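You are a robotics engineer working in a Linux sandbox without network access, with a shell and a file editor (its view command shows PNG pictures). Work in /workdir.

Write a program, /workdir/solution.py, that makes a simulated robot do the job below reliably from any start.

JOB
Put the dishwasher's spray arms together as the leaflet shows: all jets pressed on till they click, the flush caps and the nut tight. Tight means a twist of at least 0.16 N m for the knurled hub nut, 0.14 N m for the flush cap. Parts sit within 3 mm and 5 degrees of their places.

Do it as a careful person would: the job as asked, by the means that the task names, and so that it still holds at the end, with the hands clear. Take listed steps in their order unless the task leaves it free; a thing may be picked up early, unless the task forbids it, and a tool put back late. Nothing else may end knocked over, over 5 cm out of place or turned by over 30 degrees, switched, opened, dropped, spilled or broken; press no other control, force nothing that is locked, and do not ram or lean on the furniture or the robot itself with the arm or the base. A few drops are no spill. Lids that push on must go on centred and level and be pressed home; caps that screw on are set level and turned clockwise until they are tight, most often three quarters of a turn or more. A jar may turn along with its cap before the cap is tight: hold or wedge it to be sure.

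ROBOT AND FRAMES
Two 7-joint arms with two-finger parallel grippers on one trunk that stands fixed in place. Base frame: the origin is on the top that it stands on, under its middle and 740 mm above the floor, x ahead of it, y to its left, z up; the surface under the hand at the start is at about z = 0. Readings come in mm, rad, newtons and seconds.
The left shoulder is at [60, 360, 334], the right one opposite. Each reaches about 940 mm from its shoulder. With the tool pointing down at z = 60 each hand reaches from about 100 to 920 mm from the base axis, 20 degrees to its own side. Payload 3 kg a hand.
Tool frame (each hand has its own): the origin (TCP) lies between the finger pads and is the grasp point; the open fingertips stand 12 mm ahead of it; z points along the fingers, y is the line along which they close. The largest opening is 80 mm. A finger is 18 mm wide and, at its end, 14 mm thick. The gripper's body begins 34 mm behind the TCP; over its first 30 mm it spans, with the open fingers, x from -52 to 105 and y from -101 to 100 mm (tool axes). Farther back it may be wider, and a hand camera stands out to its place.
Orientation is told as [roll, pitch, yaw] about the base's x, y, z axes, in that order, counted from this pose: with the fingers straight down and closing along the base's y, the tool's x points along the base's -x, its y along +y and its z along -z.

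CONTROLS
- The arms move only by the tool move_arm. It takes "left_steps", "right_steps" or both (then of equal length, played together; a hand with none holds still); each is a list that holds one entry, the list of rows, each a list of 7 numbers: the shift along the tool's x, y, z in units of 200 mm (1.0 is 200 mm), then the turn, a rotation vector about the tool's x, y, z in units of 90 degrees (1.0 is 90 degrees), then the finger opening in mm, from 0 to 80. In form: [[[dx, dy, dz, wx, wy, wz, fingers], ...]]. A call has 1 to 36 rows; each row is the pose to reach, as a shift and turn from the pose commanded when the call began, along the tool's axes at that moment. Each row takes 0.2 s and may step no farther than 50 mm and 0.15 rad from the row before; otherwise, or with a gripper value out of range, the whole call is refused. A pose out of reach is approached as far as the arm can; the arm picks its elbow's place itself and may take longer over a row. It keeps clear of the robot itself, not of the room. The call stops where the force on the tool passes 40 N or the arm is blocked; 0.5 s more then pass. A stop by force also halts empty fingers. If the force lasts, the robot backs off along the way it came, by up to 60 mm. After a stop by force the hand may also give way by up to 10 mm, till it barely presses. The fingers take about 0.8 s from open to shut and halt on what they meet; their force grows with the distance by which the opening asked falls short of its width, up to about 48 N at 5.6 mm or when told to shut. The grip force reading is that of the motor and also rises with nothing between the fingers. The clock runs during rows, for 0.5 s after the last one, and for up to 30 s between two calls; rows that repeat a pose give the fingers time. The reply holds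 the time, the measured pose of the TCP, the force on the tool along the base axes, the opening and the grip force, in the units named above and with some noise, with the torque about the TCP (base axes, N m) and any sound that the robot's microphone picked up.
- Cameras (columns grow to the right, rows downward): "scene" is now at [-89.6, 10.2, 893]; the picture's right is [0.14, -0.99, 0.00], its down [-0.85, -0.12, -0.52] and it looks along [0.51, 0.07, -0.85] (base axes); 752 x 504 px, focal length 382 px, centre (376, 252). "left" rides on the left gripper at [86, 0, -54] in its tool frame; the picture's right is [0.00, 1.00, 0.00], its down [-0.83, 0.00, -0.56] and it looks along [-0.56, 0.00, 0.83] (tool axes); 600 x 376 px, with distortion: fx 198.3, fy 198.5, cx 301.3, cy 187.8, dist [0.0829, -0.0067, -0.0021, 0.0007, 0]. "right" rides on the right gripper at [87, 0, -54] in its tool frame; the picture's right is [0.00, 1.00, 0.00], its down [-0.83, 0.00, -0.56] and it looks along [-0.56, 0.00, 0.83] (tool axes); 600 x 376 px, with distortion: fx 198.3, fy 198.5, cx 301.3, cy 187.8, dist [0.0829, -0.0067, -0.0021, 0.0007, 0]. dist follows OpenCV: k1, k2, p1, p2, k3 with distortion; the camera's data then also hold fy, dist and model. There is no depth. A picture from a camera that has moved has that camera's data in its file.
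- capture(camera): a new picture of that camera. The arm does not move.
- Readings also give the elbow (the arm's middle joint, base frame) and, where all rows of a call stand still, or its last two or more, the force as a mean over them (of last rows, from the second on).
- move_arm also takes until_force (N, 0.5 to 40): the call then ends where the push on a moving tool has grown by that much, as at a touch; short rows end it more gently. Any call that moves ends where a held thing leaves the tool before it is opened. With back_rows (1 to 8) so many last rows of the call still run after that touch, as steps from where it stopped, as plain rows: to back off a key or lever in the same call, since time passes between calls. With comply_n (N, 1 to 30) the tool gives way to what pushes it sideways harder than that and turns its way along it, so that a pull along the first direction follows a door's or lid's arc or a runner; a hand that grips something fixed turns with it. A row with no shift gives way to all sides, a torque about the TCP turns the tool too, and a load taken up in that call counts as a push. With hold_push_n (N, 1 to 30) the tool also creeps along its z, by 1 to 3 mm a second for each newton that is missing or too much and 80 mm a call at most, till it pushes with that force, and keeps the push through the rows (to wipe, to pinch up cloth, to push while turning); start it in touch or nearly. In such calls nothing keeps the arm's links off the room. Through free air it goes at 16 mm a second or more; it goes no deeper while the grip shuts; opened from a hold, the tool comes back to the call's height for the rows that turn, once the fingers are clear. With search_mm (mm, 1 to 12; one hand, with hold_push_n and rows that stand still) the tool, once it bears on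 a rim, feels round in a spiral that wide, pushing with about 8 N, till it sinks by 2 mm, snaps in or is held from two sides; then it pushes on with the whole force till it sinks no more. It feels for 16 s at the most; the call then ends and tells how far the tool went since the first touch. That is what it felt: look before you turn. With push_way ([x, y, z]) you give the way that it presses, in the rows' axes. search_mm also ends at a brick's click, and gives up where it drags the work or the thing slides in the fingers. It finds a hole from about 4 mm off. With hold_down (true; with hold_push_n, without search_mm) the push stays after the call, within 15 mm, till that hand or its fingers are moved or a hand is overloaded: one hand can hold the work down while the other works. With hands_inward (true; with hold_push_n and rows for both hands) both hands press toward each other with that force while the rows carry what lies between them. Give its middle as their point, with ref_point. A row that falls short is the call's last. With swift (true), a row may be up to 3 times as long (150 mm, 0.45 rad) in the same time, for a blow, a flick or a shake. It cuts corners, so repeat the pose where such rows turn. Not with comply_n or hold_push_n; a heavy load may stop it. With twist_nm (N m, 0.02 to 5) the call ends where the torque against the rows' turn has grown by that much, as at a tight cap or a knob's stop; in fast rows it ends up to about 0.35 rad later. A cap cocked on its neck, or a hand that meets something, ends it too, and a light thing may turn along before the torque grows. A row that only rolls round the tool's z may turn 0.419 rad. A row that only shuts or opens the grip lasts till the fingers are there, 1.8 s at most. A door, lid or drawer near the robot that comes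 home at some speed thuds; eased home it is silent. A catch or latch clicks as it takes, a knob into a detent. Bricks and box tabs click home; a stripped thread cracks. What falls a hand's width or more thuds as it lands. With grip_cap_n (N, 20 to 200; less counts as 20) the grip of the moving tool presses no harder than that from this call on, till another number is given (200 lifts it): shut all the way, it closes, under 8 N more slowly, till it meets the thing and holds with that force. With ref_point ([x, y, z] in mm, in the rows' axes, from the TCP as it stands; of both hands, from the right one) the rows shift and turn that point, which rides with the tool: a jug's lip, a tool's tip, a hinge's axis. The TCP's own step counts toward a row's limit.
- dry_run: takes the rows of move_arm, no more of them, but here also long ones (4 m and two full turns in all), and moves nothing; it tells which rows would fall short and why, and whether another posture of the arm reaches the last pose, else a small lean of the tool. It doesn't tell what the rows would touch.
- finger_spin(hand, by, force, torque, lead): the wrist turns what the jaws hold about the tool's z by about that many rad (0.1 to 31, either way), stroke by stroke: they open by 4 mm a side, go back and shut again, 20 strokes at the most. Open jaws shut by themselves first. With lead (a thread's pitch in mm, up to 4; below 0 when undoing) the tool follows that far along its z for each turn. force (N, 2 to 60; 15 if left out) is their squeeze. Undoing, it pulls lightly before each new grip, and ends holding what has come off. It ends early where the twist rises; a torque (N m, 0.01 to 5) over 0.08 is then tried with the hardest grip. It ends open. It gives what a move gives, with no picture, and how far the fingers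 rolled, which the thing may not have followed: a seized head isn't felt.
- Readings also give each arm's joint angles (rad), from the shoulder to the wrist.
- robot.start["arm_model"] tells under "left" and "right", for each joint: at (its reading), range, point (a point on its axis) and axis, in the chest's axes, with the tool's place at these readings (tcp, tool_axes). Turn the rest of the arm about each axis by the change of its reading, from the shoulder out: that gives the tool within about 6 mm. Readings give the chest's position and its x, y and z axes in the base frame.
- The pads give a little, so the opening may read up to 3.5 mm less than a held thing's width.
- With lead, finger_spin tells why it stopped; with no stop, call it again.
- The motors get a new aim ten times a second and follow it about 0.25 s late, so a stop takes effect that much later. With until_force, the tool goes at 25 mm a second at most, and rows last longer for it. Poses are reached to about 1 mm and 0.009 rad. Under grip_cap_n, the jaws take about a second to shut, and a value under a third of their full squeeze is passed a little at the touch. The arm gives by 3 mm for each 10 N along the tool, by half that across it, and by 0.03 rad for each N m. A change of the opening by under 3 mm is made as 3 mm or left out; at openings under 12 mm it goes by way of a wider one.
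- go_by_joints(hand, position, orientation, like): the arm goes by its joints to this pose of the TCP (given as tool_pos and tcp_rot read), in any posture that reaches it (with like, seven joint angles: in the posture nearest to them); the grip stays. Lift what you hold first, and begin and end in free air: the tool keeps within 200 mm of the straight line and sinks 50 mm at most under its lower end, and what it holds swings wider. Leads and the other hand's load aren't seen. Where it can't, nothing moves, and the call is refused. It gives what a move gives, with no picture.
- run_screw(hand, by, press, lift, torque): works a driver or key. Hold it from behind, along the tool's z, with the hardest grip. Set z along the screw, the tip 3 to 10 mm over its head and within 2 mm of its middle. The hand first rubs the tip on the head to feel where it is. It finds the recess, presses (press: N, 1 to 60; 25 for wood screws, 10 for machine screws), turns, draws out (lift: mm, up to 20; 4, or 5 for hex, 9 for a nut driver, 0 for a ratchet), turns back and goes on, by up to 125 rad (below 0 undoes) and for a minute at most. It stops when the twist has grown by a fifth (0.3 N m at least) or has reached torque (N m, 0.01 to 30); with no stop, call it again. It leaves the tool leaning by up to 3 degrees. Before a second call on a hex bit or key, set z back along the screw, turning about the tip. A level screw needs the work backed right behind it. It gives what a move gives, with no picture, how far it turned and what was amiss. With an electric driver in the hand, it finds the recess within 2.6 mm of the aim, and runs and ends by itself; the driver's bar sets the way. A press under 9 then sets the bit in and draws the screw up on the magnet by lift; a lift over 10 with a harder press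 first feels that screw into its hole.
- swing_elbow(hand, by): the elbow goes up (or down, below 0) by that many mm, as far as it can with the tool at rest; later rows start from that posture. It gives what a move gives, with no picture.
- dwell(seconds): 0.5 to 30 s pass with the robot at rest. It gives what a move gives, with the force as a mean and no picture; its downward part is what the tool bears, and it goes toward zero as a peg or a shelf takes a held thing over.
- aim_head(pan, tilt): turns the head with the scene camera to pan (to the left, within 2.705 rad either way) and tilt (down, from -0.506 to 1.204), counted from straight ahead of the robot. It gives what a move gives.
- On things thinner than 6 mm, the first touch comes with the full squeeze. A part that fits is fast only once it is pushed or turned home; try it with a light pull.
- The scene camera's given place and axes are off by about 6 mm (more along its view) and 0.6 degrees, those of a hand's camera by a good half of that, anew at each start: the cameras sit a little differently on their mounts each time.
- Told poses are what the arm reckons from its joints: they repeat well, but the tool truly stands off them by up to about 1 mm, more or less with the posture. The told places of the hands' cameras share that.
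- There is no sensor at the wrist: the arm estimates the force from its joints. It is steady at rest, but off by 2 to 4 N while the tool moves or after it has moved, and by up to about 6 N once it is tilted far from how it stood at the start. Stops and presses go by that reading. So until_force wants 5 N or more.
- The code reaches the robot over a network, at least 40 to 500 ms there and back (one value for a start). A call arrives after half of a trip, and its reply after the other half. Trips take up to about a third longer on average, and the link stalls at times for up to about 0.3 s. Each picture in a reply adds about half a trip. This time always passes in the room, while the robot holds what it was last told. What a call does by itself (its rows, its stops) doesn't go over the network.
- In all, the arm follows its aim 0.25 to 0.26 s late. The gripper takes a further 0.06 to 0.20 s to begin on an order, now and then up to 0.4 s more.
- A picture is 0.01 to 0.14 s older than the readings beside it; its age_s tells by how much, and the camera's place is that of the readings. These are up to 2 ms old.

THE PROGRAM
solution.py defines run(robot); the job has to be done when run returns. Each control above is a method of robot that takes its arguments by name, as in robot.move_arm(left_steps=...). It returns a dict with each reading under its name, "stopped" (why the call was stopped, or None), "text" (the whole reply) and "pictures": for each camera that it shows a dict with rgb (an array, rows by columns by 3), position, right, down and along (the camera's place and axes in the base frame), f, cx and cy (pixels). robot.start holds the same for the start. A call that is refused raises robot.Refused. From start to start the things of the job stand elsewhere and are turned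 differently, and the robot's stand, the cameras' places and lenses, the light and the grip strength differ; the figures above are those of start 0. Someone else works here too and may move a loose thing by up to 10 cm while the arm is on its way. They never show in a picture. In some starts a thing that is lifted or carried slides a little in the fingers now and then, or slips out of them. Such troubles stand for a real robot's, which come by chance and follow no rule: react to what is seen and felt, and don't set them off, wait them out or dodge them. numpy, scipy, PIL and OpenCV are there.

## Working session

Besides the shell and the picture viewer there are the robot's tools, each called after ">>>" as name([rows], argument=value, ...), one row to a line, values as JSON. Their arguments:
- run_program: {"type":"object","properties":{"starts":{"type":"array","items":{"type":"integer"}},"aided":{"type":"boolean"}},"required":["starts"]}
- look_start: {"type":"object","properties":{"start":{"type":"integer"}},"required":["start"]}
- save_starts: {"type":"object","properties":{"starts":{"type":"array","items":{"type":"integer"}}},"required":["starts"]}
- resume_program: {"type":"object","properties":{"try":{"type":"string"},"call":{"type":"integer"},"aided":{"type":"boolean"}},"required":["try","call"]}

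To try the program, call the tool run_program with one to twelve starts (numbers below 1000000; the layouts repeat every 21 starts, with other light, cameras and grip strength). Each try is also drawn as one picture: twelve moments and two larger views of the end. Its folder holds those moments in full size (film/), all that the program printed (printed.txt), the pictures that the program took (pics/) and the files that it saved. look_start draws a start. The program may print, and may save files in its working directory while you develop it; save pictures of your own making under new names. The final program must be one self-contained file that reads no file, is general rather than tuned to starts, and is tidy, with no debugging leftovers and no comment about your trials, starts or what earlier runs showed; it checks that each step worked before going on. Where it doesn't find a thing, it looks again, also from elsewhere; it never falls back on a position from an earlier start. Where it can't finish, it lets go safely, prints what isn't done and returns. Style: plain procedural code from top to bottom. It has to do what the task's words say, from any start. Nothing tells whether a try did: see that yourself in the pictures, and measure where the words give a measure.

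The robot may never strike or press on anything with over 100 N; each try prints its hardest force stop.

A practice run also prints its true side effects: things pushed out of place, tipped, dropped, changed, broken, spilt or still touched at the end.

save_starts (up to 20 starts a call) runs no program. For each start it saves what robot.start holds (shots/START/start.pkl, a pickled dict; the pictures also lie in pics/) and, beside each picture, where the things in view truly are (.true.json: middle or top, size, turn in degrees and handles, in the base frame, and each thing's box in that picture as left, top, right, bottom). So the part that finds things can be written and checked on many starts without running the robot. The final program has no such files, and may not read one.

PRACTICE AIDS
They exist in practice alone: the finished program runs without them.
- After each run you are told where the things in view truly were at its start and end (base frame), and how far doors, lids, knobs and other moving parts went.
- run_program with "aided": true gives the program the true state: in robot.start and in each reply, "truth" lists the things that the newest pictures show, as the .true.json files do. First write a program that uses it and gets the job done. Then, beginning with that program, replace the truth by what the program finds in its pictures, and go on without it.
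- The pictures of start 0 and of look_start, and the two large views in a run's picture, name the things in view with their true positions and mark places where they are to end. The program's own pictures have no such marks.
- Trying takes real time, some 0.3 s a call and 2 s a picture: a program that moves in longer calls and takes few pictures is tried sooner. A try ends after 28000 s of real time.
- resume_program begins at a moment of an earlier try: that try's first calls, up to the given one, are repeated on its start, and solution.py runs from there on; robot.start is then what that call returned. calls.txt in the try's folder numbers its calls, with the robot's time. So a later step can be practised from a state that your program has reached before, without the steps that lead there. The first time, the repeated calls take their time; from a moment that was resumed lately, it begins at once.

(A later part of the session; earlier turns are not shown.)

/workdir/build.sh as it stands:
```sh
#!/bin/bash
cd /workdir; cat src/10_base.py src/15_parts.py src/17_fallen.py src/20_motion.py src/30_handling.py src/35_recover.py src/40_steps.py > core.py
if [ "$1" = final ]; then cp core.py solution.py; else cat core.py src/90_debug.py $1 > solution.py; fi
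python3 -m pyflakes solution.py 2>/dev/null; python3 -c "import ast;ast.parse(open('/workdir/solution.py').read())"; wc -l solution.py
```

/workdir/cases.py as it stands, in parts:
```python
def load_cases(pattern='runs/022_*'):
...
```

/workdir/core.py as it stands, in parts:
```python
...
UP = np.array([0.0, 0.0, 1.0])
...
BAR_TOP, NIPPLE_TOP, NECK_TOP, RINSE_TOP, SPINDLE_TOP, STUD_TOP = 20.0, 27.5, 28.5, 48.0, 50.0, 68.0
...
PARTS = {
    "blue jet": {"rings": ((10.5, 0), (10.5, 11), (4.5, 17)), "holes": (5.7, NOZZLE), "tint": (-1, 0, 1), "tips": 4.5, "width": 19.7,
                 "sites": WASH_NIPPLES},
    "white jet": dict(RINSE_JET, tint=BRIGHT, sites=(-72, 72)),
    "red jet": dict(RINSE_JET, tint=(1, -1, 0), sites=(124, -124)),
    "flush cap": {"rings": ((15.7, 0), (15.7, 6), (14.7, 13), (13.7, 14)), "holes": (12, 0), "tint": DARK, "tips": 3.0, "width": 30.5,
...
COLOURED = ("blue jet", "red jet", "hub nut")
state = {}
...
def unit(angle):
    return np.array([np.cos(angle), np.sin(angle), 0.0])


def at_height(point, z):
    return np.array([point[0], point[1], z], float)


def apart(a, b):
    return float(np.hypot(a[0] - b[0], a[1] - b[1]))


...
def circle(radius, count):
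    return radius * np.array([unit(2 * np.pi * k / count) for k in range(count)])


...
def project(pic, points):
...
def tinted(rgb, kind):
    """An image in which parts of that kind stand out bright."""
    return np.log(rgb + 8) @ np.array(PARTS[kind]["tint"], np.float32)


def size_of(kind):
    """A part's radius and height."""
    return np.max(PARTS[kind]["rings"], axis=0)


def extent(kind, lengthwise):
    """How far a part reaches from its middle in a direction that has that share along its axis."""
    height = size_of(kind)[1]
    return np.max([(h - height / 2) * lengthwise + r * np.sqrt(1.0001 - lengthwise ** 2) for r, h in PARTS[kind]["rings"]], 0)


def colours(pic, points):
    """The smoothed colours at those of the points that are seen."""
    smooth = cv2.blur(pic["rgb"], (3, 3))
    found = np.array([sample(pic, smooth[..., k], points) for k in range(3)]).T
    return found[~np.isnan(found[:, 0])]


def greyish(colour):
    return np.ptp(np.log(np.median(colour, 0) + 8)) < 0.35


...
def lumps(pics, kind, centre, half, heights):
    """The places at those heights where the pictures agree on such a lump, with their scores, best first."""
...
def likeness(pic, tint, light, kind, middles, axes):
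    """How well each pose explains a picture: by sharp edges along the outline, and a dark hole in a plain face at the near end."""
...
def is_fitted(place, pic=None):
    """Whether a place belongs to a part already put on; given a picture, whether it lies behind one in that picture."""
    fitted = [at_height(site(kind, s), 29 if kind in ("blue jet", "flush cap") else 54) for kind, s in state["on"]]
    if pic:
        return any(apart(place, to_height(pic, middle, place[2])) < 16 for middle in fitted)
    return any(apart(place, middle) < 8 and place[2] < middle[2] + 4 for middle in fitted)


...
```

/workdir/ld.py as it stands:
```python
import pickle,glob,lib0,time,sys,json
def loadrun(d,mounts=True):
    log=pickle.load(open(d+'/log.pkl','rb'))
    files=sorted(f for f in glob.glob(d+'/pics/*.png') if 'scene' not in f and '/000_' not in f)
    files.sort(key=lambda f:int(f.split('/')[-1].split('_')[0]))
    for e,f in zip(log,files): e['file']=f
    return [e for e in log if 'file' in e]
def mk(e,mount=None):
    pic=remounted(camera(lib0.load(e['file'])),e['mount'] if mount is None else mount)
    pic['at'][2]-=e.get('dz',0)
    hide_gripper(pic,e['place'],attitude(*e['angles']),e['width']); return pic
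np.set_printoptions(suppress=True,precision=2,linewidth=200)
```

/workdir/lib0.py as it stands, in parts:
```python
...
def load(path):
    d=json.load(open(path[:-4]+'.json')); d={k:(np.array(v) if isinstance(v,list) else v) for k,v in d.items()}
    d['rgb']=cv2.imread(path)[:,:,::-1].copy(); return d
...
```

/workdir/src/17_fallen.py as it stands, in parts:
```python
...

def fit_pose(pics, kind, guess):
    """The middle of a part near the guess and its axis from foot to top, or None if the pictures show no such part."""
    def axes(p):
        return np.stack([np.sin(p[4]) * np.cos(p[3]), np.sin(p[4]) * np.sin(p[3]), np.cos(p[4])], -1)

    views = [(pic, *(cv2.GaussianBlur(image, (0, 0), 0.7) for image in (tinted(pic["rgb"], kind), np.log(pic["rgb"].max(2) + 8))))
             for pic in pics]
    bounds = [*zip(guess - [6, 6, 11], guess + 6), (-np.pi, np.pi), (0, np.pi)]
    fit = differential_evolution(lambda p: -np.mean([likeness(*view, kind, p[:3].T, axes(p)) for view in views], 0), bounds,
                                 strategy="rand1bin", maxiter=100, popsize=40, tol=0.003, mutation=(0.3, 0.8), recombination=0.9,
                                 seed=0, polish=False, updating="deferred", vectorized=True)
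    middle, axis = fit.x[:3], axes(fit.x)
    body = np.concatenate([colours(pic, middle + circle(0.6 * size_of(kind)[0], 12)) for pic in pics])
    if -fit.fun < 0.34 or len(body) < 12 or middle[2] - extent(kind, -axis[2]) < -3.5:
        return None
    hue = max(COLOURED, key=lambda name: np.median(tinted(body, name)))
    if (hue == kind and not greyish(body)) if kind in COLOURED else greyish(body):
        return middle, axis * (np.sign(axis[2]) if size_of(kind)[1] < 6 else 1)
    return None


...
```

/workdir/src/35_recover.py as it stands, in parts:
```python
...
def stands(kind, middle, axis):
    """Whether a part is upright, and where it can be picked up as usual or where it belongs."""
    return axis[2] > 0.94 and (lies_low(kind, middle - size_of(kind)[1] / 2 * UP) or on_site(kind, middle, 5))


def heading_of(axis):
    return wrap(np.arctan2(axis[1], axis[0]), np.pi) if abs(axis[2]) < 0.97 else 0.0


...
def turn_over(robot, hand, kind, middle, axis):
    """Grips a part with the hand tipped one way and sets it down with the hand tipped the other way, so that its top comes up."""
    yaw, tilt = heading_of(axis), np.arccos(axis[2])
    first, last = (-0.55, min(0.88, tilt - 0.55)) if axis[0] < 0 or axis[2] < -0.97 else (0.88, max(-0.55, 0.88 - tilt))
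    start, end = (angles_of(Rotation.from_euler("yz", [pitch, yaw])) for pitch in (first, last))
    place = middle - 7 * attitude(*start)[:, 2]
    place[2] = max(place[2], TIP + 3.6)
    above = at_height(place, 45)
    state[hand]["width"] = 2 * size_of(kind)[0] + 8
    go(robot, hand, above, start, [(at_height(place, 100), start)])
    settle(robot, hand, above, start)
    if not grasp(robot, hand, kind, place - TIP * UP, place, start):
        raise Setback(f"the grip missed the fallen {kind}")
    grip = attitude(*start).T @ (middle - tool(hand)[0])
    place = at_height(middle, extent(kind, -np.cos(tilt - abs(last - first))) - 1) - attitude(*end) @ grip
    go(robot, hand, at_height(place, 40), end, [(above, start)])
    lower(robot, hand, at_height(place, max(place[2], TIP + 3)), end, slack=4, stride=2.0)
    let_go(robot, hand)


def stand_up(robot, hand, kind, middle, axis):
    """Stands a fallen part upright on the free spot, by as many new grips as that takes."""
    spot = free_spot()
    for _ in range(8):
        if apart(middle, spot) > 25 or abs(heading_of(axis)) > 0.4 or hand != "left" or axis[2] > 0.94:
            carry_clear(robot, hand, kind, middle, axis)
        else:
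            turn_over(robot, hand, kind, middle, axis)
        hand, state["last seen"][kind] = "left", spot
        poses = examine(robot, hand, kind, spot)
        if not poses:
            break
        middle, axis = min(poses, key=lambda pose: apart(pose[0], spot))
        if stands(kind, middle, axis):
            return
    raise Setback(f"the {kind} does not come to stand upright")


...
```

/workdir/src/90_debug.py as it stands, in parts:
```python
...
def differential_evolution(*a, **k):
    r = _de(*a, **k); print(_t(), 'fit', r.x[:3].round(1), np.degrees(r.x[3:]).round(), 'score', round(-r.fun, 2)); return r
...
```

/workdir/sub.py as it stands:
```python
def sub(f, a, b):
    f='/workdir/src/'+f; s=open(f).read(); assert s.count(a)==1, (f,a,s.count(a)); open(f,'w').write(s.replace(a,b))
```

```bash
cd /workdir; cat cases.py; grep "examine" runs/030_start47/printed.txt | grep -v "> ()" | cut -c1-200; ls runs | head -100 | tr '\n' ' '; grep -l examine runs/*/printed.txt
```

```text
def load_cases(pattern='runs/022_*'):
    out=[]
    for d in sorted(glob.glob(pattern)):
        L=loadrun(d); cur=None
        for e in L:
            if isinstance(e['tag'],tuple):
                if cur is None or cur['truth0'] is not e['tag'][2] and cur['truth0']!=e['tag'][2]:
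                    cur=dict(run=d,kind=e['tag'][1],truth0=e['tag'][2],views=[]); out.append(cur)
                cur['views'].append(e)
    out=[c for c in out if len(c['views'])==4]
    for c in out:
        t=[t for t in (c['views'][2]['truth'] or []) if t['name']==c['truth0']['name']]
        c['truth']=min(t,key=lambda t:apart(t['centre'],c['truth0']['centre']),default=c['truth0'])
    return out
[  409.1 #325] examine  right flush cap [ 466.   -200.11   12.  ] -> (([ 465.52 -199.14    6.32],[-0.02  0.04 -1.  ])) TRUE []
[  453.9 #345] examine  left flush cap [301.08 -96.56   0.  ] -> (([302.03 -94.44   6.39],[-0.06  0.07 -1.  ])) TRUE []
[  485.8 #359] examine  left flush cap [301.08 -96.56   0.  ] -> (([304.8  -95.5   17.61],[-0.99  0.02 -0.11])) TRUE [([303.0, -95.0, 16.0], 95)]
[  622.3 #441] examine  right flush cap [ 578.5  -363.11   12.  ] -> (([ 585.46 -355.57    9.82],[ 0.16 -0.09  0.98])) TRUE [([586.0, -355.0, 11.0], 0)]
[  757.4 #492] examine  right flush cap [637.    26.89  12.  ] -> (([679.94  57.78  37.57],[ 0.31 -0.09  0.95])) TRUE []
[ 1034.6 #664] examine  right flush cap [ 578.5  -363.11   12.  ] -> (([ 585.92 -355.5    10.11],[0.24 0.04 0.97])) TRUE [([586.0, -355.0, 11.0], 0)]
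[ 1194.1 #727] examine  left flush cap [450.   252.39  12.  ] -> (([439.88 258.71  17.12],[ 0.01  0.91 -0.42])) TRUE []
[ 1441.7 #881] examine  right flush cap [ 578.5  -363.11   12.  ] -> (([ 585.76 -355.14   10.58],[0.26 0.06 0.96])) TRUE [([586.0, -355.0, 11.0], 0)]
[ 1457.2 #887] examine  right flush cap [ 436.5  -173.11   12.  ] -> (([ 428.26 -168.74   19.11],[-0.3   0.12 -0.94])) TRUE []
[ 1725.0 #1061] examine  right flush cap [ 578.5  -363.11   12.  ] -> (([ 585.74 -355.37   10.44],[ 0.23 -0.04  0.97])) TRUE [([586.0, -355.0, 11.0], 0)]
[ 1883.6 #1126] examine  left flush cap [450.   252.39  12.  ] -> (([440.23 258.84  17.42],[ 0.01  0.91 -0.41])) TRUE []
[ 2138.1 #1284] examine  right flush cap [ 578.5  -363.11   12.  ] -> (([ 585.7  -355.34   10.41],[0.22 0.07 0.97])) TRUE [([586.0, -355.0, 11.0], 0)]
[ 2154.2 #1290] examine  right flush cap [ 436.5  -173.11   12.  ] -> (([ 429.39 -171.07   21.07],[ 0.23 -0.04 -0.97])) TRUE []
[ 2424.2 #1450] examine  right flush cap [ 578.5  -363.11   12.  ] -> (([ 585.79 -355.91   10.25],[ 0.25 -0.12  0.96])) TRUE [([586.0, -355.0, 11.0], 0)]
[ 2571.6 #1508] examine  left flush cap [451.5  252.39  12.  ] -> (([441.52 256.22  20.6 ],[ 0.01  0.89 -0.46])) TRUE []
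[ 2829.7 #1659] examine  right flush cap [ 578.5  -363.11   12.  ] -> (([ 585.74 -355.78   10.39],[ 0.26 -0.17  0.95])) TRUE [([586.0, -355.0, 11.0], 0)]
[ 2845.6 #1665] examine  right flush cap [ 438.   -173.11   12.  ] -> (([ 430.05 -171.37   21.56],[ 0.18 -0.1  -0.98])) TRUE []
[ 3124.3 #1834] examine  right flush cap [ 427.   -164.61   12.  ] -> (([ 427.61 -175.74   19.26],[-0.23  0.16 -0.96])) TRUE []
002_start0 003_start0 004_start0 005_start0 006_start0 007_start0 008_start0 009_start0 010_start0 011_start0 012_start12 012_start15 012_start16 012_start19 012_start3 012_start8 013_start0 014_start0 014_start1 014_start15 014_start2 014_start3 014_start8 015_start8 016_start8 017_start1 018_start1 019_start0 019_start15 019_start25 019_start26 019_start27 019_start28 019_start3 019_start31 019_start32 019_start33 019_start34 019_start8 020_start0 021_start15 021_start25 021_start27 021_start31 021_start32 021_start34 022_start1 022_start12 022_start16 022_start19 022_start2 022_start8 023_start46 023_start47 023_start48 023_start49 023_start51 023_start52 023_start53 023_start55 023_start56 023_start59 023_start60 023_start61 024_start0 025_start61 026_start15 026_start47 026_start48 026_start49 026_start60 026_start61 027_start47 028_start47 028_start60 028_start61 029_start60 030_start47 runs/028_start47/printed.txt
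runs/028_start60/printed.txt
runs/028_start61/printed.txt
runs/030_start47/printed.txt
```

```bash
cd /workdir; cat > /tmp/ds.py <<'EOF'
exec(open('/workdir/core.py').read()); exec(open('/workdir/ld.py').read()); exec(open('/workdir/cases.py').read())
NAMES={"blue jet":"blue wash jet","red jet":"red rinse jet","white jet":"white rinse jet","flush cap":"flush cap","hub seal":"hub seal","washer":"bearing washer","hub nut":"knurled hub nut","rinse arm":"rinse arm"}
def triples():
    out=[]
    for d in sorted(glob.glob('runs/028_*')+glob.glob('runs/030_*')):
        L=loadrun(d)
        for i in range(len(L)-2):
            t=L[i:i+3]
            if all(abs(e['angles'][0]-y)<0.1 and abs(e['place'][2]-100)<4 for e,y in zip(t,(1.3,0,-1.3))):
                kind=[k for k in PARTS if k in t[0]['tag']][0]
                if kind=='rinse arm': continue
                spot=t[1]['place']*[1,1,0]
                tr=[x for e in t for x in e['truth'] if x['name']==NAMES[kind] and apart(x['centre'],spot)<50]
                out.append(dict(run=d,kind=kind,views=t,spot=spot,truth=tr[:1],call=t[2]['call']))
    return out
EOF
cat > /tmp/a.py <<'EOF'
exec(open('/tmp/ds.py').read())
T=triples(); print(len(T))
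import collections
print(collections.Counter((t['run'],t['kind']) for t in T))
C=load_cases(); print(len(C), collections.Counter(c['kind'] for c in C))
for c in C[:3]: print(c['run'],c['kind'],c['truth'],[(e['place'],e['angles']) for e in c['views']])
EOF
python3 /tmp/a.py; ls runs/030_start47/pics | head -3;  ls runs/030_start47/pics | wc -l; ls -t t*.py | head -3; cat t19.py
```

```text
103
Counter({('runs/030_start47', 'flush cap'): 57, ('runs/028_start47', 'flush cap'): 20, ('runs/028_start60', 'blue jet'): 18, ('runs/028_start61', 'blue jet'): 5, ('runs/028_start60', 'hub seal'): 2, ('runs/028_start61', 'flush cap'): 1})
49 Counter({'blue jet': 18, 'white jet': 10, 'flush cap': 7, 'red jet': 5, 'hub nut': 4, 'washer': 4, 'hub seal': 1})
runs/022_start1 blue jet {'name': 'blue wash jet', 'centre': [570.0, 308.0, 15.0], 'size': [21.0, 21.0, 17.0], 'yaw': -89.0, 'tilt': 90, 'foot_top_z': [1.0, 29.0]} [(array([539.2, 356.9, 129. ]), array([0., 0., 0.])), (array([568. , 307.8, 100.4]), array([-1.31, -0.  ,  0.  ])), (array([567.9, 307.2, 100.4]), array([ 0.01,  0.  , -0.01])), (array([567.9, 307.4, 100.3]), array([ 1.29, -0.  ,  0.01]))]
runs/022_start1 blue jet {'name': 'blue wash jet', 'centre': [401.0, -17.0, 11.0], 'size': [21.0, 21.0, 17.0], 'yaw': 139.0, 'tilt': 90, 'foot_top_z': [-3.0, 24.0]} [(array([367.8,  34.1, 129.3]), array([ 0., -0., -0.])), (array([398.5, -16.7, 100.6]), array([-1.31,  0.  , -0.  ])), (array([397.5, -16.6, 100. ]), array([0.01, 0.  , 0.  ])), (array([399.1, -16.2, 100.3]), array([1.29, 0.  , 0.  ]))]
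runs/022_start1 blue jet {'name': 'blue wash jet', 'centre': [471.0, 35.0, 38.0], 'size': [21.0, 21.0, 17.0], 'yaw': 97.0, 'tilt': 138, 'foot_top_z': [21.0, 54.0]} [(array([444.1,  83.6, 129.9]), array([ 0., -0., -0.])), (array([472.5,  33.9,  99.3]), array([-1.31,  0.  ,  0.01])), (array([473. ,  33.4, 100.3]), array([ 0.01, -0.  ,  0.  ])), (array([473. ,  33.5, 100. ]), array([ 1.3,  0. , -0. ]))]
1071_right.json
1071_right.png
1073_right.json
722
t19.py
t18.py
t17.py
exec(open('core.py').read()); exec(open('ld.py').read()); exec(open('cases.py').read()); exec(open('stray.py').read())
C=load_cases()
def lumpiness(pic, kind, centre, z, half):
    radius = np.hypot(*size_of(kind) * [1, 0.3])
    rgb, seen, places = top_view(pic, centre, z, half, 1.5)
    image = cv2.GaussianBlur(tinted(rgb, kind), (0, 0), O['b'])
    slope = np.gradient(image); slope = slope[0] + 1j * slope[1]
    slope /= np.abs(slope) + O['ge']
    def corner(i,o):
        return np.sqrt(np.maximum(0,ring_mean(np.abs(slope) ** 2, 1.5, i,o) - np.hypot(*(ring_mean(part, 1.5, i,o) for part in ((slope ** 2).real, (slope ** 2).imag)))))
    around=[ring_mean(image, 1.5, radius + 2, radius + 7, k) for k in range(8)]
    face=[ring_mean(image, 1.5, radius-O['f0'], radius-O['f1'], k) for k in range(8)]
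    d=np.sort(face,0)[O['k']] - np.median(around, 0)
    score = corner(max(0,radius-O['r']),radius+O['i']) - O['bw']*corner(radius+5,radius+12) + O['fw'] * np.tanh(O['g'] * d)
    seen &= np.linalg.norm(places - pic["at"], axis=-1) < 1.8 * (pic["at"][2] - z)
    return np.where(seen, score, np.nan), places
for o in eval(sys.argv[2]):
  O.update(dict(b=.6,ge=.08,i=-3,pen=0,n=4,fw=.4,bw=.7,f0=6,f1=2,k=1,r=9,g=2)); O.update(o); out=[]
  for i,c in enumerate(C):
    if c['kind'] not in sys.argv[1]: continue
    t=c['truth']; ce=np.array(t['centre']); pics=[mk(e) for e in c['views']]
    F=lumps(pics[:1],c['kind'],c['views'][0]['place'][:2],200,[12]); arm=c['views'][0]['arm']
    same=[np.array(x['centre']) for x in (c['views'][0]['truth'] or []) if x['name']==t['name']]
    d=lambda f,q: apart(f[0],to_height(pics[0],q,12))
    sites=[along_arm(arm,s,27) for s in WASH_NIPPLES+NECKS+(0,)]
    hit=[f for f in F if d(f,ce)<10]; false=[f for f in F if all(d(f,q)>14 for q in same+[ce]+sites)]
    G=lumps(pics[1:],c['kind'],ce+[8,-6,0],24,np.arange(4,62,4))
    out.append((c['kind'],i,sum(f[1]>(hit[0][1] if hit else 0) for f in false),np.abs(G[0][0]-ce).max() if G else 99))
  print(o,'\n  ',' '.join(f"{i}{k[0]}:r{r}/e{e:.0f}" for k,i,r,e in out if r>0 or e>5),flush=True)
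```

```bash
cd /workdir; cat > /tmp/a.py <<'EOF'
exec(open('/tmp/ds.py').read())
import pickle
T=triples()
for c in load_cases():
    v=c['views'][1:]
    T.append(dict(run=c['run'],kind=c['kind'],views=v,spot=v[1]['place']*[1,1,0],truth=[c['truth']],call=v[2]['call']))
for t in T:
    e=t['views'][0]; state.update(arm=e['arm'],on=e.get('on',set()))
    pics=[mk(e) for e in t['views']]
    t['guesses']=[(p,s) for p,s in lumps(pics,t['kind'],t['spot'],42,range(4,64,4)) if not is_fitted(p)][:3]
pickle.dump(T,open('/tmp/T.pkl','wb'))
EOF
time python3 /tmp/a.py
cat > /tmp/c.py <<'EOF'
exec(open('/tmp/ds.py').read())
T=pickle.load(open('/tmp/T.pkl','rb'))
part=int(sys.argv[1]); W=float(sys.argv[2])
def floor_under(m):
    d=m-at_height(state['arm'],0); a=state['arm'][2]
    return BAR_TOP*((abs(d@unit(a))<225)&(abs(d@unit(a+np.pi/2))<14))
def raw(pics,kind,guess):
    def axes(p):
        return np.stack([np.sin(p[4]) * np.cos(p[3]), np.sin(p[4]) * np.sin(p[3]), np.cos(p[4])], -1)
    views = [(pic, *(cv2.GaussianBlur(image, (0, 0), 0.7) for image in (tinted(pic["rgb"], kind), np.log(pic["rgb"].max(2) + 8)))) for pic in pics]
    bounds = [*zip(guess - [6, 6, 11], guess + 6), (-np.pi, np.pi), (0, np.pi)]
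    def cost(p):
        sunk=floor_under(p[:3].T)-1.5-p[2]+extent(kind,-axes(p)[:,2])
        return W*np.maximum(sunk,0)-np.mean([likeness(*view, kind, p[:3].T, axes(p)) for view in views], 0)
    fit = differential_evolution(cost, bounds, strategy="rand1bin", maxiter=100, popsize=40, tol=0.003, mutation=(0.3, 0.8), recombination=0.9, seed=0, polish=False, updating="deferred", vectorized=True)
    middle, axis = fit.x[:3], axes(fit.x)
    body = np.concatenate([colours(pic, middle + circle(0.6 * size_of(kind)[0], 12)) for pic in pics])
    ok=False
    if len(body)>=12:
        hue = max(COLOURED, key=lambda name: np.median(tinted(body, name)))
        ok=(hue == kind and not greyish(body)) if kind in COLOURED else greyish(body)
    return -fit.fun,middle,axis,ok
R={}
for i,t in enumerate(T):
    if i%2!=part: continue
    e=t['views'][0]; state.update(arm=e['arm'],on=e.get('on',set()))
    pics=[mk(e) for e in t['views']]
    R[i]=[raw(pics,t['kind'],g) for g,_ in t['guesses']]
pickle.dump(R,open(f'/tmp/R{part}_{W}.pkl','wb'))
EOF
(time python3 /tmp/c.py 0 0.05) 2>&1 | tail -3 & python3 /tmp/c.py 1 0.05; wait
```

```text
real	5m18.948s
user	5m16.198s
sys	0m1.194s
real	1m9.335s
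user	1m8.516s
sys	0m0.196s
```

```bash
cd /workdir; cat > /tmp/d.py <<'EOF'
exec(open('/tmp/ds.py').read())
T=pickle.load(open('/tmp/T.pkl','rb')); W=sys.argv[1]
R={**pickle.load(open(f'/tmp/R0_{W}.pkl','rb')),**pickle.load(open(f'/tmp/R1_{W}.pkl','rb'))}
import collections
TR=collections.defaultdict(list); FA=collections.defaultdict(list); MISS=[]
for i,t in enumerate(T):
    e=t['views'][0]; state.update(arm=e['arm'],on=e.get('on',set()))
    hit=False
    allt=[x for e in t['views'] for x in (e['truth'] or []) if x['name']==NAMES[t['kind']]]+t['truth']
    for s,m,a,ok in R[i]:
        near=[x for x in allt if np.linalg.norm(np.array(x['centre'])-m)<8]
        if near:
            hit=True; TR[t['kind']].append((round(s,2),ok,near[0]['tilt'],round(np.degrees(np.arccos(a[2]))),round(m[2]-near[0]['centre'][2],1),i))
        elif ok and s>0.29 and not is_fitted(m): FA[t['kind']].append((round(s,2),m.round(),round(np.degrees(np.arccos(a[2]))),t['run'][5:],i))
    if t['truth'] and not hit and not is_fitted(np.array(t['truth'][0]['centre'])): MISS.append((i,t['kind'],t['run'],t['truth'][0]['centre'],t['truth'][0]['tilt'],t['spot']))
for k in TR:
    print('==',k); print(' true',' '.join(f"{s}{'' if ok else '!'}({tt}/{te},{dz})" for s,ok,tt,te,dz,i in sorted(TR[k])))
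    for f in sorted(FA[k],key=lambda f:-f[0])[:14]: print('   false',f)
for m in MISS: print('miss',m)
EOF
python3 /tmp/d.py 0.05
```

```text
== flush cap
 true 0.31(95/139,-2.6) 0.31(95/146,-0.6) 0.31(95/166,2.4) 0.32(95/147,0.6) 0.32(95/151,2.4) 0.41(0/173,0.1) 0.41(0/175,-0.3) 0.42(0/172,0.2) 0.42(0/175,-0.3) 0.43(0/7,0.7) 0.43(0/174,-0.1) 0.43(0/175,-0.4) 0.43(0/175,-0.4) 0.43(0/175,-0.3) 0.43(95/79,1.7) 0.46(0/11,-1.2) 0.46(95/100,-0.9) 0.46(95/101,-1.2) 0.47(0/13,-0.5) 0.47(95/97,1.1) 0.47(95/99,1.9) 0.47(95/102,1.2) 0.48(0/14,-0.2) 0.49(0/9,-1.0) 0.49(0/13,-0.9) 0.49(0/13,-0.6) 0.49(0/16,-0.4) 0.49(0/17,-0.7) 0.49(0/18,-0.6) 0.49(95/101,1.4) 0.5(95/96,2.1) 0.5(95/101,1.0) 0.51(95/96,1.7) 0.51(95/97,2.1) 0.51(95/100,0.5) 0.51(95/101,2.2) 0.74(180/178,-0.3) 0.75(180/178,-1.3) 0.75(180/179,0.2) 0.76(180/179,0.9) 0.78(180/177,-0.7) 0.78(180/177,-0.5) 0.8(131/132,0.1) 0.83(180/178,0.1)
   false (np.float64(0.77), array([302., -95.,   6.]), 177, '030_start47', 47)
   false (np.float64(0.76), array([ 466., -199.,    6.]), 178, '030_start47', 46)
   false (np.float64(0.75), array([ 465., -200.,    7.]), 179, '028_start47', 0)
   false (np.float64(0.35), array([683.,  66.,  35.]), 19, '030_start47', 59)
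   false (np.float64(0.32), array([299., -92.,  17.]), 157, '028_start47', 9)
   false (np.float64(0.32), array([680.,  12.,  62.]), 7, '030_start47', 59)
   false (np.float64(0.32), array([417., 111.,  37.]), 102, '030_start47', 68)
   false (np.float64(0.32), array([417., 111.,  35.]), 109, '030_start47', 82)
   false (np.float64(0.31), array([708., -73.,  54.]), 10, '030_start47', 56)
   false (np.float64(0.31), array([430., 232.,  35.]), 88, '030_start47', 84)
   false (np.float64(0.3), array([ 416., -369.,   16.]), 80, '030_start47', 65)
   false (np.float64(0.3), array([546., 302.,  58.]), 19, '030_start47', 93)
   false (np.float64(0.29), array([539., 301.,  56.]), 7, '030_start47', 55)
   false (np.float64(0.29), array([ 450., -346.,   58.]), 24, '030_start47', 65)
== blue jet
 true 0.45(90/90,-1.6) 0.46(90/84,-2.2) 0.46(90/89,0.3) 0.47(90/89,1.7) 0.48(90/78,0.9) 0.49(83/87,0.8) 0.49(90/86,0.7) 0.5(83/75,0.5) 0.51(138/138,0.2) 0.53(0/6,1.9) 0.54(90/91,0.7) 0.55(0/1,1.9) 0.55(138/139,0.5) 0.56(0/1,0.6) 0.56(0/2,1.8) 0.56(0/2,2.3) 0.56(0/3,1.0) 0.56(85/89,0.6) 0.56(90/91,0.5) 0.56(90/92,0.7) 0.57(0/1,1.2) 0.57(0/2,1.9) 0.57(0/3,1.1) 0.57(0/3,1.5) 0.57(0/4,0.0) 0.57(0/4,0.9) 0.57(0/4,1.0) 0.58(0/3,0.3) 0.58(0/4,1.0) 0.59(0/4,0.9) 0.6(0/3,1.8) 0.65(138/138,-0.2) 0.72(137/135,-1.2) 0.72(138/134,0.4) 0.73(138/133,-1.2)
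   false (np.float64(0.73), array([340., -25.,   7.]), 178, '028_start60', 33)
== hub seal
 true 0.38(0/174,0.9)
   false (np.float64(0.57), array([ 483., -280.,   17.]), 178, '022_start1', 114)
== white jet
 true 0.32(90/47,2.4) 0.41(130/120,0.7) 0.42(90/92,0.2) 0.5(0/2,0.8) 0.55(90/95,0.6) 0.57(130/127,0.5) 0.58(130/126,0.9) 0.62(90/95,1.5) 0.67(130/130,-0.3) 0.72(180/178,0.2)
== red jet
 true 0.47(90/85,-0.0) 0.49(90/92,1.5) 0.49(90/94,0.6) 0.52(130/131,1.7) 0.53(130/121,0.8)
== hub nut
 true 0.64(31/33,0.5) 0.65(180/170,2.0) 0.68(180/180,-1.3) 0.73(0/3,0.4)
== washer
 true 0.47(0/177,-0.6) 0.55(0/173,0.3) 0.55(0/177,-0.8) 0.57(0/176,-0.5)
   false (np.float64(0.53), array([ 447., -174.,   27.]), 176, '022_start1', 113)
miss (114, 'hub seal', 'runs/022_start1', [518.0, -313.0, 6.0], 0, array([ 520.1, -311.7,    0. ]))
```

```bash
cd /workdir; python3 - <<'EOF'
from sub import sub
sub('17_fallen.py','''    middle, axis = fit.x[:3], axes(fit.x)
''','''    middle, axis = fit.x[:3], axes(fit.x) if np.cos(fit.x[4]) < 0.9 else UP
''')
sub('17_fallen.py','''    if -fit.fun < 0.34 or len(body) < 12 or middle[2] - extent(kind, -axis[2]) < -3.5:''',
'''    if -fit.fun < 0.37 or len(body) < 12 or middle[2] - extent(kind, -axis[2]) < floor_under(middle) - 3.5:''')
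sub('17_fallen.py','''def fit_pose(pics, kind, guess):''','''def floor_under(place):
    """The height of the table under a place, or that of the wash arm's bar."""
    s, t = (abs((place - state["arm"]) @ unit(state["arm"][2] + turn)) for turn in (0, np.pi / 2))
    return BAR_TOP if s < 228 and t < 14 else 0.0


def fit_pose(pics, kind, guess):''')
EOF
./build.sh; cat > /tmp/e.py <<'EOF'
exec(open('/tmp/ds.py').read())
T=pickle.load(open('/tmp/T.pkl','rb')); part=int(sys.argv[1])
for i,t in enumerate(T):
    if i%2!=part: continue
    e=t['views'][0]; state.update(arm=e['arm'],on=e.get('on',set()))
    pics=[mk(e) for e in t['views']]
    P=[p for p in (fit_pose(pics,t['kind'],g) for g,_ in t['guesses']) if p and not is_fitted(p[0])]
    tr=[x for x in t['truth'] if not is_fitted(np.array(x['centre']))]
    good=tr and len(P)==1 and np.linalg.norm(P[0][0]-tr[0]['centre'])<4 and (abs(np.degrees(np.arccos(P[0][1][2]))-tr[0]['tilt'])<14)
    if not good and (P or tr): print(i,t['run'][5:],t['kind'],[(m.round(),round(np.degrees(np.arccos(a[2])))) for m,a in P],[(x['centre'],x['tilt']) for x in tr],t['views'][0]['hand'])
EOF
python3 /tmp/e.py 0 > /tmp/e0 & python3 /tmp/e.py 1 > /tmp/e1; wait; cat /tmp/e0 /tmp/e1 | sort -n
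```

```text
1385 solution.py
0 028_start47 flush cap [(array([ 465., -200.,    7.]), 179)] [] right
18 028_start47 flush cap [] [([297.0, -126.0, 16.0], 95)] left
31 028_start60 blue jet [(array([561., 134.,  11.]), 134)] [] left
33 028_start60 blue jet [(array([340., -25.,   7.]), 177)] [] left
46 030_start47 flush cap [(array([ 465., -199.,    6.]), 177)] [] right
47 030_start47 flush cap [(array([302., -95.,   6.]), 175)] [] left
113 022_start1 washer [(array([ 421., -207.,    2.]), 9), (array([ 447., -174.,   27.]), 3)] [([421.0, -209.0, 2.0], 0)] right
114 022_start1 hub seal [(array([ 483., -280.,   17.]), 2)] [([518.0, -313.0, 6.0], 0)] right
117 022_start12 blue jet [(array([327., 346.,  10.]), 0), (array([298., 310.,  12.]), 87)] [([328.0, 345.0, 9.0], 0)] left
125 022_start16 blue jet [(array([400., 142.,   9.]), 133), (array([371., 134.,   9.]), 0)] [([398.0, 142.0, 10.0], 138)] left
126 022_start16 blue jet [(array([357., 175.,  12.]), 92), (array([371., 134.,  10.]), 0)] [([356.0, 174.0, 11.0], 90)] left
128 022_start16 white jet [] [([490.0, 137.0, 9.0], 90)] left
131 022_start19 blue jet [(array([286., 376.,  15.]), 90), (array([318., 359.,  15.]), 0)] [([288.0, 374.0, 15.0], 90)] left
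135 022_start2 blue jet [(array([373.,  70.,  12.]), 86), (array([398.,  65.,  11.]), 0)] [([373.0, 70.0, 11.0], 90)] left
145 022_start8 blue jet [(array([503., 258.,  13.]), 90), (array([542., 227.,  10.]), 0)] [([501.0, 258.0, 11.0], 90)] left
150 022_start8 hub nut [] [([496.0, -143.0, 7.0], 180)] right
```

```bash
cd /workdir; cat > /tmp/e2.py <<'EOF'
exec(open('/tmp/ds.py').read())
T=pickle.load(open('/tmp/T.pkl','rb'))
_de=differential_evolution
def differential_evolution(*a,**k):
    r=_de(*a,**k); print('  fit', r.x[:3].round(1), np.degrees(r.x[3:]).round(), round(-r.fun,2), floor_under(r.x[:3])); return r
for i in (18,150,128,114):
    t=T[i]
    e=t['views'][0]; state.update(arm=e['arm'],on=e.get('on',set()))
    pics=[mk(e) for e in t['views']]
    print(i,t['truth'],t['guesses'],e['arm'],[v['file'] for v in t['views']])
    P=[fit_pose(pics,t['kind'],g) for g,_ in t['guesses']]
EOF
python3 /tmp/e2.py
```

```text
18 [{'name': 'flush cap', 'centre': [297.0, -126.0, 16.0], 'size': [32.0, 32.0, 14.0], 'yaw': -157.0, 'tilt': 95, 'foot_top_z': [-1.0, 34.0]}] [(array([ 302.6, -121.7,    8. ]), 0.5226582288742065), (array([ 284.6, -135.2,   52. ]), 0.2191281020641327), (array([287.6, -67.7,  60. ]), 0.1175970584154129)] [434.89  43.66   1.55] ['runs/028_start47/pics/1024_left.png', 'runs/028_start47/pics/1026_left.png', 'runs/028_start47/pics/1028_left.png']
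  fit [ 299.4 -125.2   14. ] [-8. 91.] 0.3 0.0
  fit [ 283.4 -141.    56.5] [171.  55.] 0.26 0.0
  fit [282.8 -61.9  56.1] [-54.  37.] 0.23 0.0
150 [{'name': 'knurled hub nut', 'centre': [496.0, -143.0, 7.0], 'size': [34.0, 34.0, 14.0], 'yaw': -137.0, 'tilt': 180, 'foot_top_z': [0.0, 14.0]}] [(array([ 496.8, -144.5,    8. ]), 0.8597511053085327), (array([ 490.8, -161. ,   36. ]), 0.2761586010456085), (array([ 459.3, -144.5,   60. ]), 0.12553942203521729)] [442.24 -38.05   1.52] ['runs/022_start8/pics/380_right.png', 'runs/022_start8/pics/382_right.png', 'runs/022_start8/pics/384_right.png']
  fit [ 496.8 -144.6    4.8] [166. 174.] 0.68 0.0
  fit [ 487.1 -156.4   35.6] [144. 122.] 0.14 0.0
  fit [ 463.9 -143.    50.8] [-84.  91.] 0.12 0.0
128 [{'name': 'white rinse jet', 'centre': [490.0, 137.0, 9.0], 'size': [18.0, 18.0, 17.0], 'yaw': 16.0, 'tilt': 90, 'foot_top_z': [-3.0, 22.0]}] [(array([490.8, 137.9,  16. ]), 0.3440467119216919), (array([454.8, 133.4,  20. ]), 0.2930011451244354), (array([454.8, 167.9,  32. ]), 0.2647475004196167)] [458.25  16.67   1.58] ['runs/022_start16/pics/230_left.png', 'runs/022_start16/pics/232_left.png', 'runs/022_start16/pics/234_left.png']
  fit [486.9 137.1  11.7] [176.  49.] 0.32 0.0
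  fit [452.4 129.7  20.6] [-23.  29.] 0.27 20.0
  fit [449.9 171.5  21.3] [-15.  39.] 0.27 20.0
114 [{'name': 'hub seal', 'centre': [518.0, -313.0, 6.0], 'size': [35.0, 35.0, 4.0], 'yaw': -60.0, 'tilt': 0, 'foot_top_z': [4.0, 8.0]}] [(array([ 518.6, -314.7,    4. ]), 0.7557099461555481), (array([ 509.6, -332.7,   48. ]), 0.278020441532135), (array([ 478.1, -274.2,   16. ]), 0.27464208006858826)] [452.16  33.55   1.56] ['runs/022_start1/pics/447_right.png', 'runs/022_start1/pics/450_right.png', 'runs/022_start1/pics/452_right.png']
  fit [ 523.6 -319.3   -3.7] [144. 116.] 0.21 0.0
  fit [ 505.9 -327.4   43. ] [127. 117.] 0.14 0.0
  fit [ 483.2 -280.2   17.2] [114. 178.] 0.57 0.0
```

```bash
cd /workdir; python3 - <<'EOF'
from sub import sub
sub('17_fallen.py','''    middle, axis = fit.x[:3], axes(fit.x) if np.cos(fit.x[4]) < 0.9 else UP
''','''    middle, axis = fit.x[:3], axes(fit.x)
    if abs(axis[2]) > 0.9:
        axis = np.sign(axis[2]) * UP
''')
sub('17_fallen.py','''zip(guess - [6, 6, 11], guess + 6)''','''zip(guess - [6, 6, 11], guess + [6, 6, 10])''')
sub('35_recover.py','''return axis[2] > 0.94 and''','''return axis[2] == 1 and''')
sub('35_recover.py','''if abs(axis[2]) < 0.97 else 0.0''','''if abs(axis[2]) < 1 else 0.0''')
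sub('35_recover.py','''if axis[0] < 0 or axis[2] < -0.97 else''','''if axis[0] <= 0 else''')
sub('35_recover.py','''or hand != "left" or axis[2] > 0.94:''','''or hand != "left" or axis[2] == 1:''')
EOF
./build.sh; python3 /tmp/e.py 0 > /tmp/e0 & python3 /tmp/e.py 1 > /tmp/e1; wait; cat /tmp/e0 /tmp/e1 | sort -n
```

```text
1387 solution.py
0 028_start47 flush cap [(array([ 465., -200.,    7.]), 180)] [] right
8 028_start47 flush cap [] [([299.0, -85.0, 16.0], 95)] left
16 028_start47 flush cap [] [([299.0, -96.0, 16.0], 95)] left
31 028_start60 blue jet [(array([561., 134.,  11.]), 133)] [] left
33 028_start60 blue jet [(array([340., -25.,   7.]), 180)] [] left
46 030_start47 flush cap [(array([ 466., -199.,    6.]), 180)] [] right
47 030_start47 flush cap [(array([302., -95.,   6.]), 180)] [] left
59 030_start47 flush cap [(array([680.,  58.,  38.]), 0)] [] right
113 022_start1 washer [(array([ 421., -207.,    2.]), 0), (array([ 447., -174.,   27.]), 0)] [([421.0, -209.0, 2.0], 0)] right
114 022_start1 hub seal [(array([ 483., -280.,   17.]), 0)] [([518.0, -313.0, 6.0], 0)] right
117 022_start12 blue jet [(array([327., 346.,  10.]), 0), (array([298., 310.,  12.]), 87)] [([328.0, 345.0, 9.0], 0)] left
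125 022_start16 blue jet [(array([400., 142.,   9.]), 133), (array([371., 134.,   9.]), 0)] [([398.0, 142.0, 10.0], 138)] left
126 022_start16 blue jet [(array([357., 175.,  12.]), 93), (array([370., 134.,  11.]), 0)] [([356.0, 174.0, 11.0], 90)] left
128 022_start16 white jet [] [([490.0, 137.0, 9.0], 90)] left
131 022_start19 blue jet [(array([286., 376.,  15.]), 89), (array([318., 359.,  15.]), 0)] [([288.0, 374.0, 15.0], 90)] left
135 022_start2 blue jet [(array([373.,  70.,  12.]), 86), (array([398.,  65.,  11.]), 0)] [([373.0, 70.0, 11.0], 90)] left
145 022_start8 blue jet [(array([503., 258.,  13.]), 89), (array([541., 227.,  11.]), 0)] [([501.0, 258.0, 11.0], 90)] left
```

```bash
cd /workdir; sed -i 's/for i in (18,150,128,114)/for i in (8,16,9,10,59)/' /tmp/e2.py; python3 /tmp/e2.py | cut -c1-420; python3 - <<'EOF'
exec(open('/tmp/ds.py').read())
T=pickle.load(open('/tmp/T.pkl','rb'))
rows=[]
for i in (8,16,59):
    t=T[i]; c=np.array(t['truth'][0]['centre']) if t['truth'] else np.array([680,58,38.])
    r=[]
    for e in t['views']:
        p=mk(e); u,v=project(p,c).astype(int); im=np.pad(p['rgb'],((60,60),(60,60),(0,0)))[v:v+120,u:u+120]
        r.append(cv2.resize(im,None,fx=3,fy=3,interpolation=cv2.INTER_CUBIC))
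    rows.append(np.hstack(r))
cv2.imwrite('v/edge.png',np.clip(np.vstack(rows),0,255).astype(np.uint8)[...,::-1])
EOF
```

```text
8 [{'name': 'flush cap', 'centre': [299.0, -85.0, 16.0], 'size': [32.0, 32.0, 14.0], 'yaw': 91.0, 'tilt': 95, 'foot_top_z': [-6.0, 38.0]}] [(array([300. , -84.5,  20. ]), 0.58149653673172), (array([283.5, -69.5,  60. ]), 0.19543370604515076), (array([ 289.5, -107. ,   52. ]), 0.16997882723808289)] [434.89  43.66   1.55] ['runs/028_start47/pics/660_left.png', 'runs/028_start47/pics/662_left.png', 'runs/028_start47/pic
  fit [300.3 -86.3  17.2] [-0. 83.] 0.37 0.0
  fit [286.8 -74.8  69.4] [-67.  23.] 0.28 0.0
  fit [ 293.3 -102.1   60.5] [54. 23.] 0.22 0.0
16 [{'name': 'flush cap', 'centre': [299.0, -96.0, 16.0], 'size': [32.0, 32.0, 14.0], 'yaw': 87.0, 'tilt': 95, 'foot_top_z': [-5.0, 36.0]}] [(array([300.1, -96.1,  20. ]), 0.5732585191726685), (array([ 288.1, -115.6,   52. ]), 0.17979399859905243), (array([288.1, -76.6,  52. ]), 0.1462482064962387)] [434.89  43.66   1.55] ['runs/028_start47/pics/942_left.png', 'runs/028_start47/pics/944_left.png', 'runs/028_start47/p
  fit [301.4 -97.5  12.2] [ 4. 84.] 0.32 0.0
  fit [ 283.4 -121.6   60.9] [174.  49.] 0.24 0.0
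  fit [283.6 -70.6  61.2] [-172.   52.] 0.24 0.0
9 [{'name': 'flush cap', 'centre': [299.0, -85.0, 7.0], 'size': [32.0, 32.0, 14.0], 'yaw': 70.0, 'tilt': 180, 'foot_top_z': [0.0, 14.0]}] [(array([300.7, -85.7,  12. ]), 0.9188140034675598), (array([285.7, -87.2,  36. ]), 0.44583866000175476), (array([296.2, -97.7,  28. ]), 0.43926480412483215)] [434.89  43.66   1.55] ['runs/028_start47/pics/677_left.png', 'runs/028_start47/pics/679_left.png', 'runs/028_start47/pics/
  fit [300.5 -84.5   6.4] [110. 176.] 0.78 0.0
  fit [290.9 -88.8  25. ] [-105.  161.] 0.23 0.0
  fit [299.3 -91.7  17.1] [-60. 157.] 0.32 0.0
10 [{'name': 'flush cap', 'centre': [302.0, -84.0, 16.0], 'size': [32.0, 32.0, 14.0], 'yaw': 87.0, 'tilt': 95, 'foot_top_z': [-5.0, 37.0]}] [(array([304.1, -84.1,  20. ]), 0.5792025327682495), (array([286.1, -67.6,  60. ]), 0.18792526423931122), (array([ 293.6, -106.6,   52. ]), 0.16816307604312897)] [434.89  43.66   1.55] ['runs/028_start47/pics/695_left.png', 'runs/028_start47/pics/697_left.png', 'runs/028_start47/
  fit [304.3 -83.3  16. ] [176. 100.] 0.46 0.0
  fit [284.4 -61.6  65.5] [-163.   49.] 0.27 0.0
  fit [ 299.1 -101.7   60.2] [50. 25.] 0.22 0.0
59 [] [(array([677.6,  62. ,  32. ]), 0.3199526071548462), (array([679.1,   8. ,  56. ]), 0.2928895056247711), (array([661.1,  51.5,  40. ]), 0.2332148551940918)] [434.72  43.39   1.54] ['runs/030_start47/pics/541_right.png', 'runs/030_start47/pics/543_right.png', 'runs/030_start47/pics/545_right.png']
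  fit [679.8  58.1  38.2] [-15.  16.] 0.37 0.0
  fit [679.3  11.3  62.6] [-29.   6.] 0.34 0.0
  fit [658.   54.7  31.3] [-167.  101.] 0.26 0.0
```

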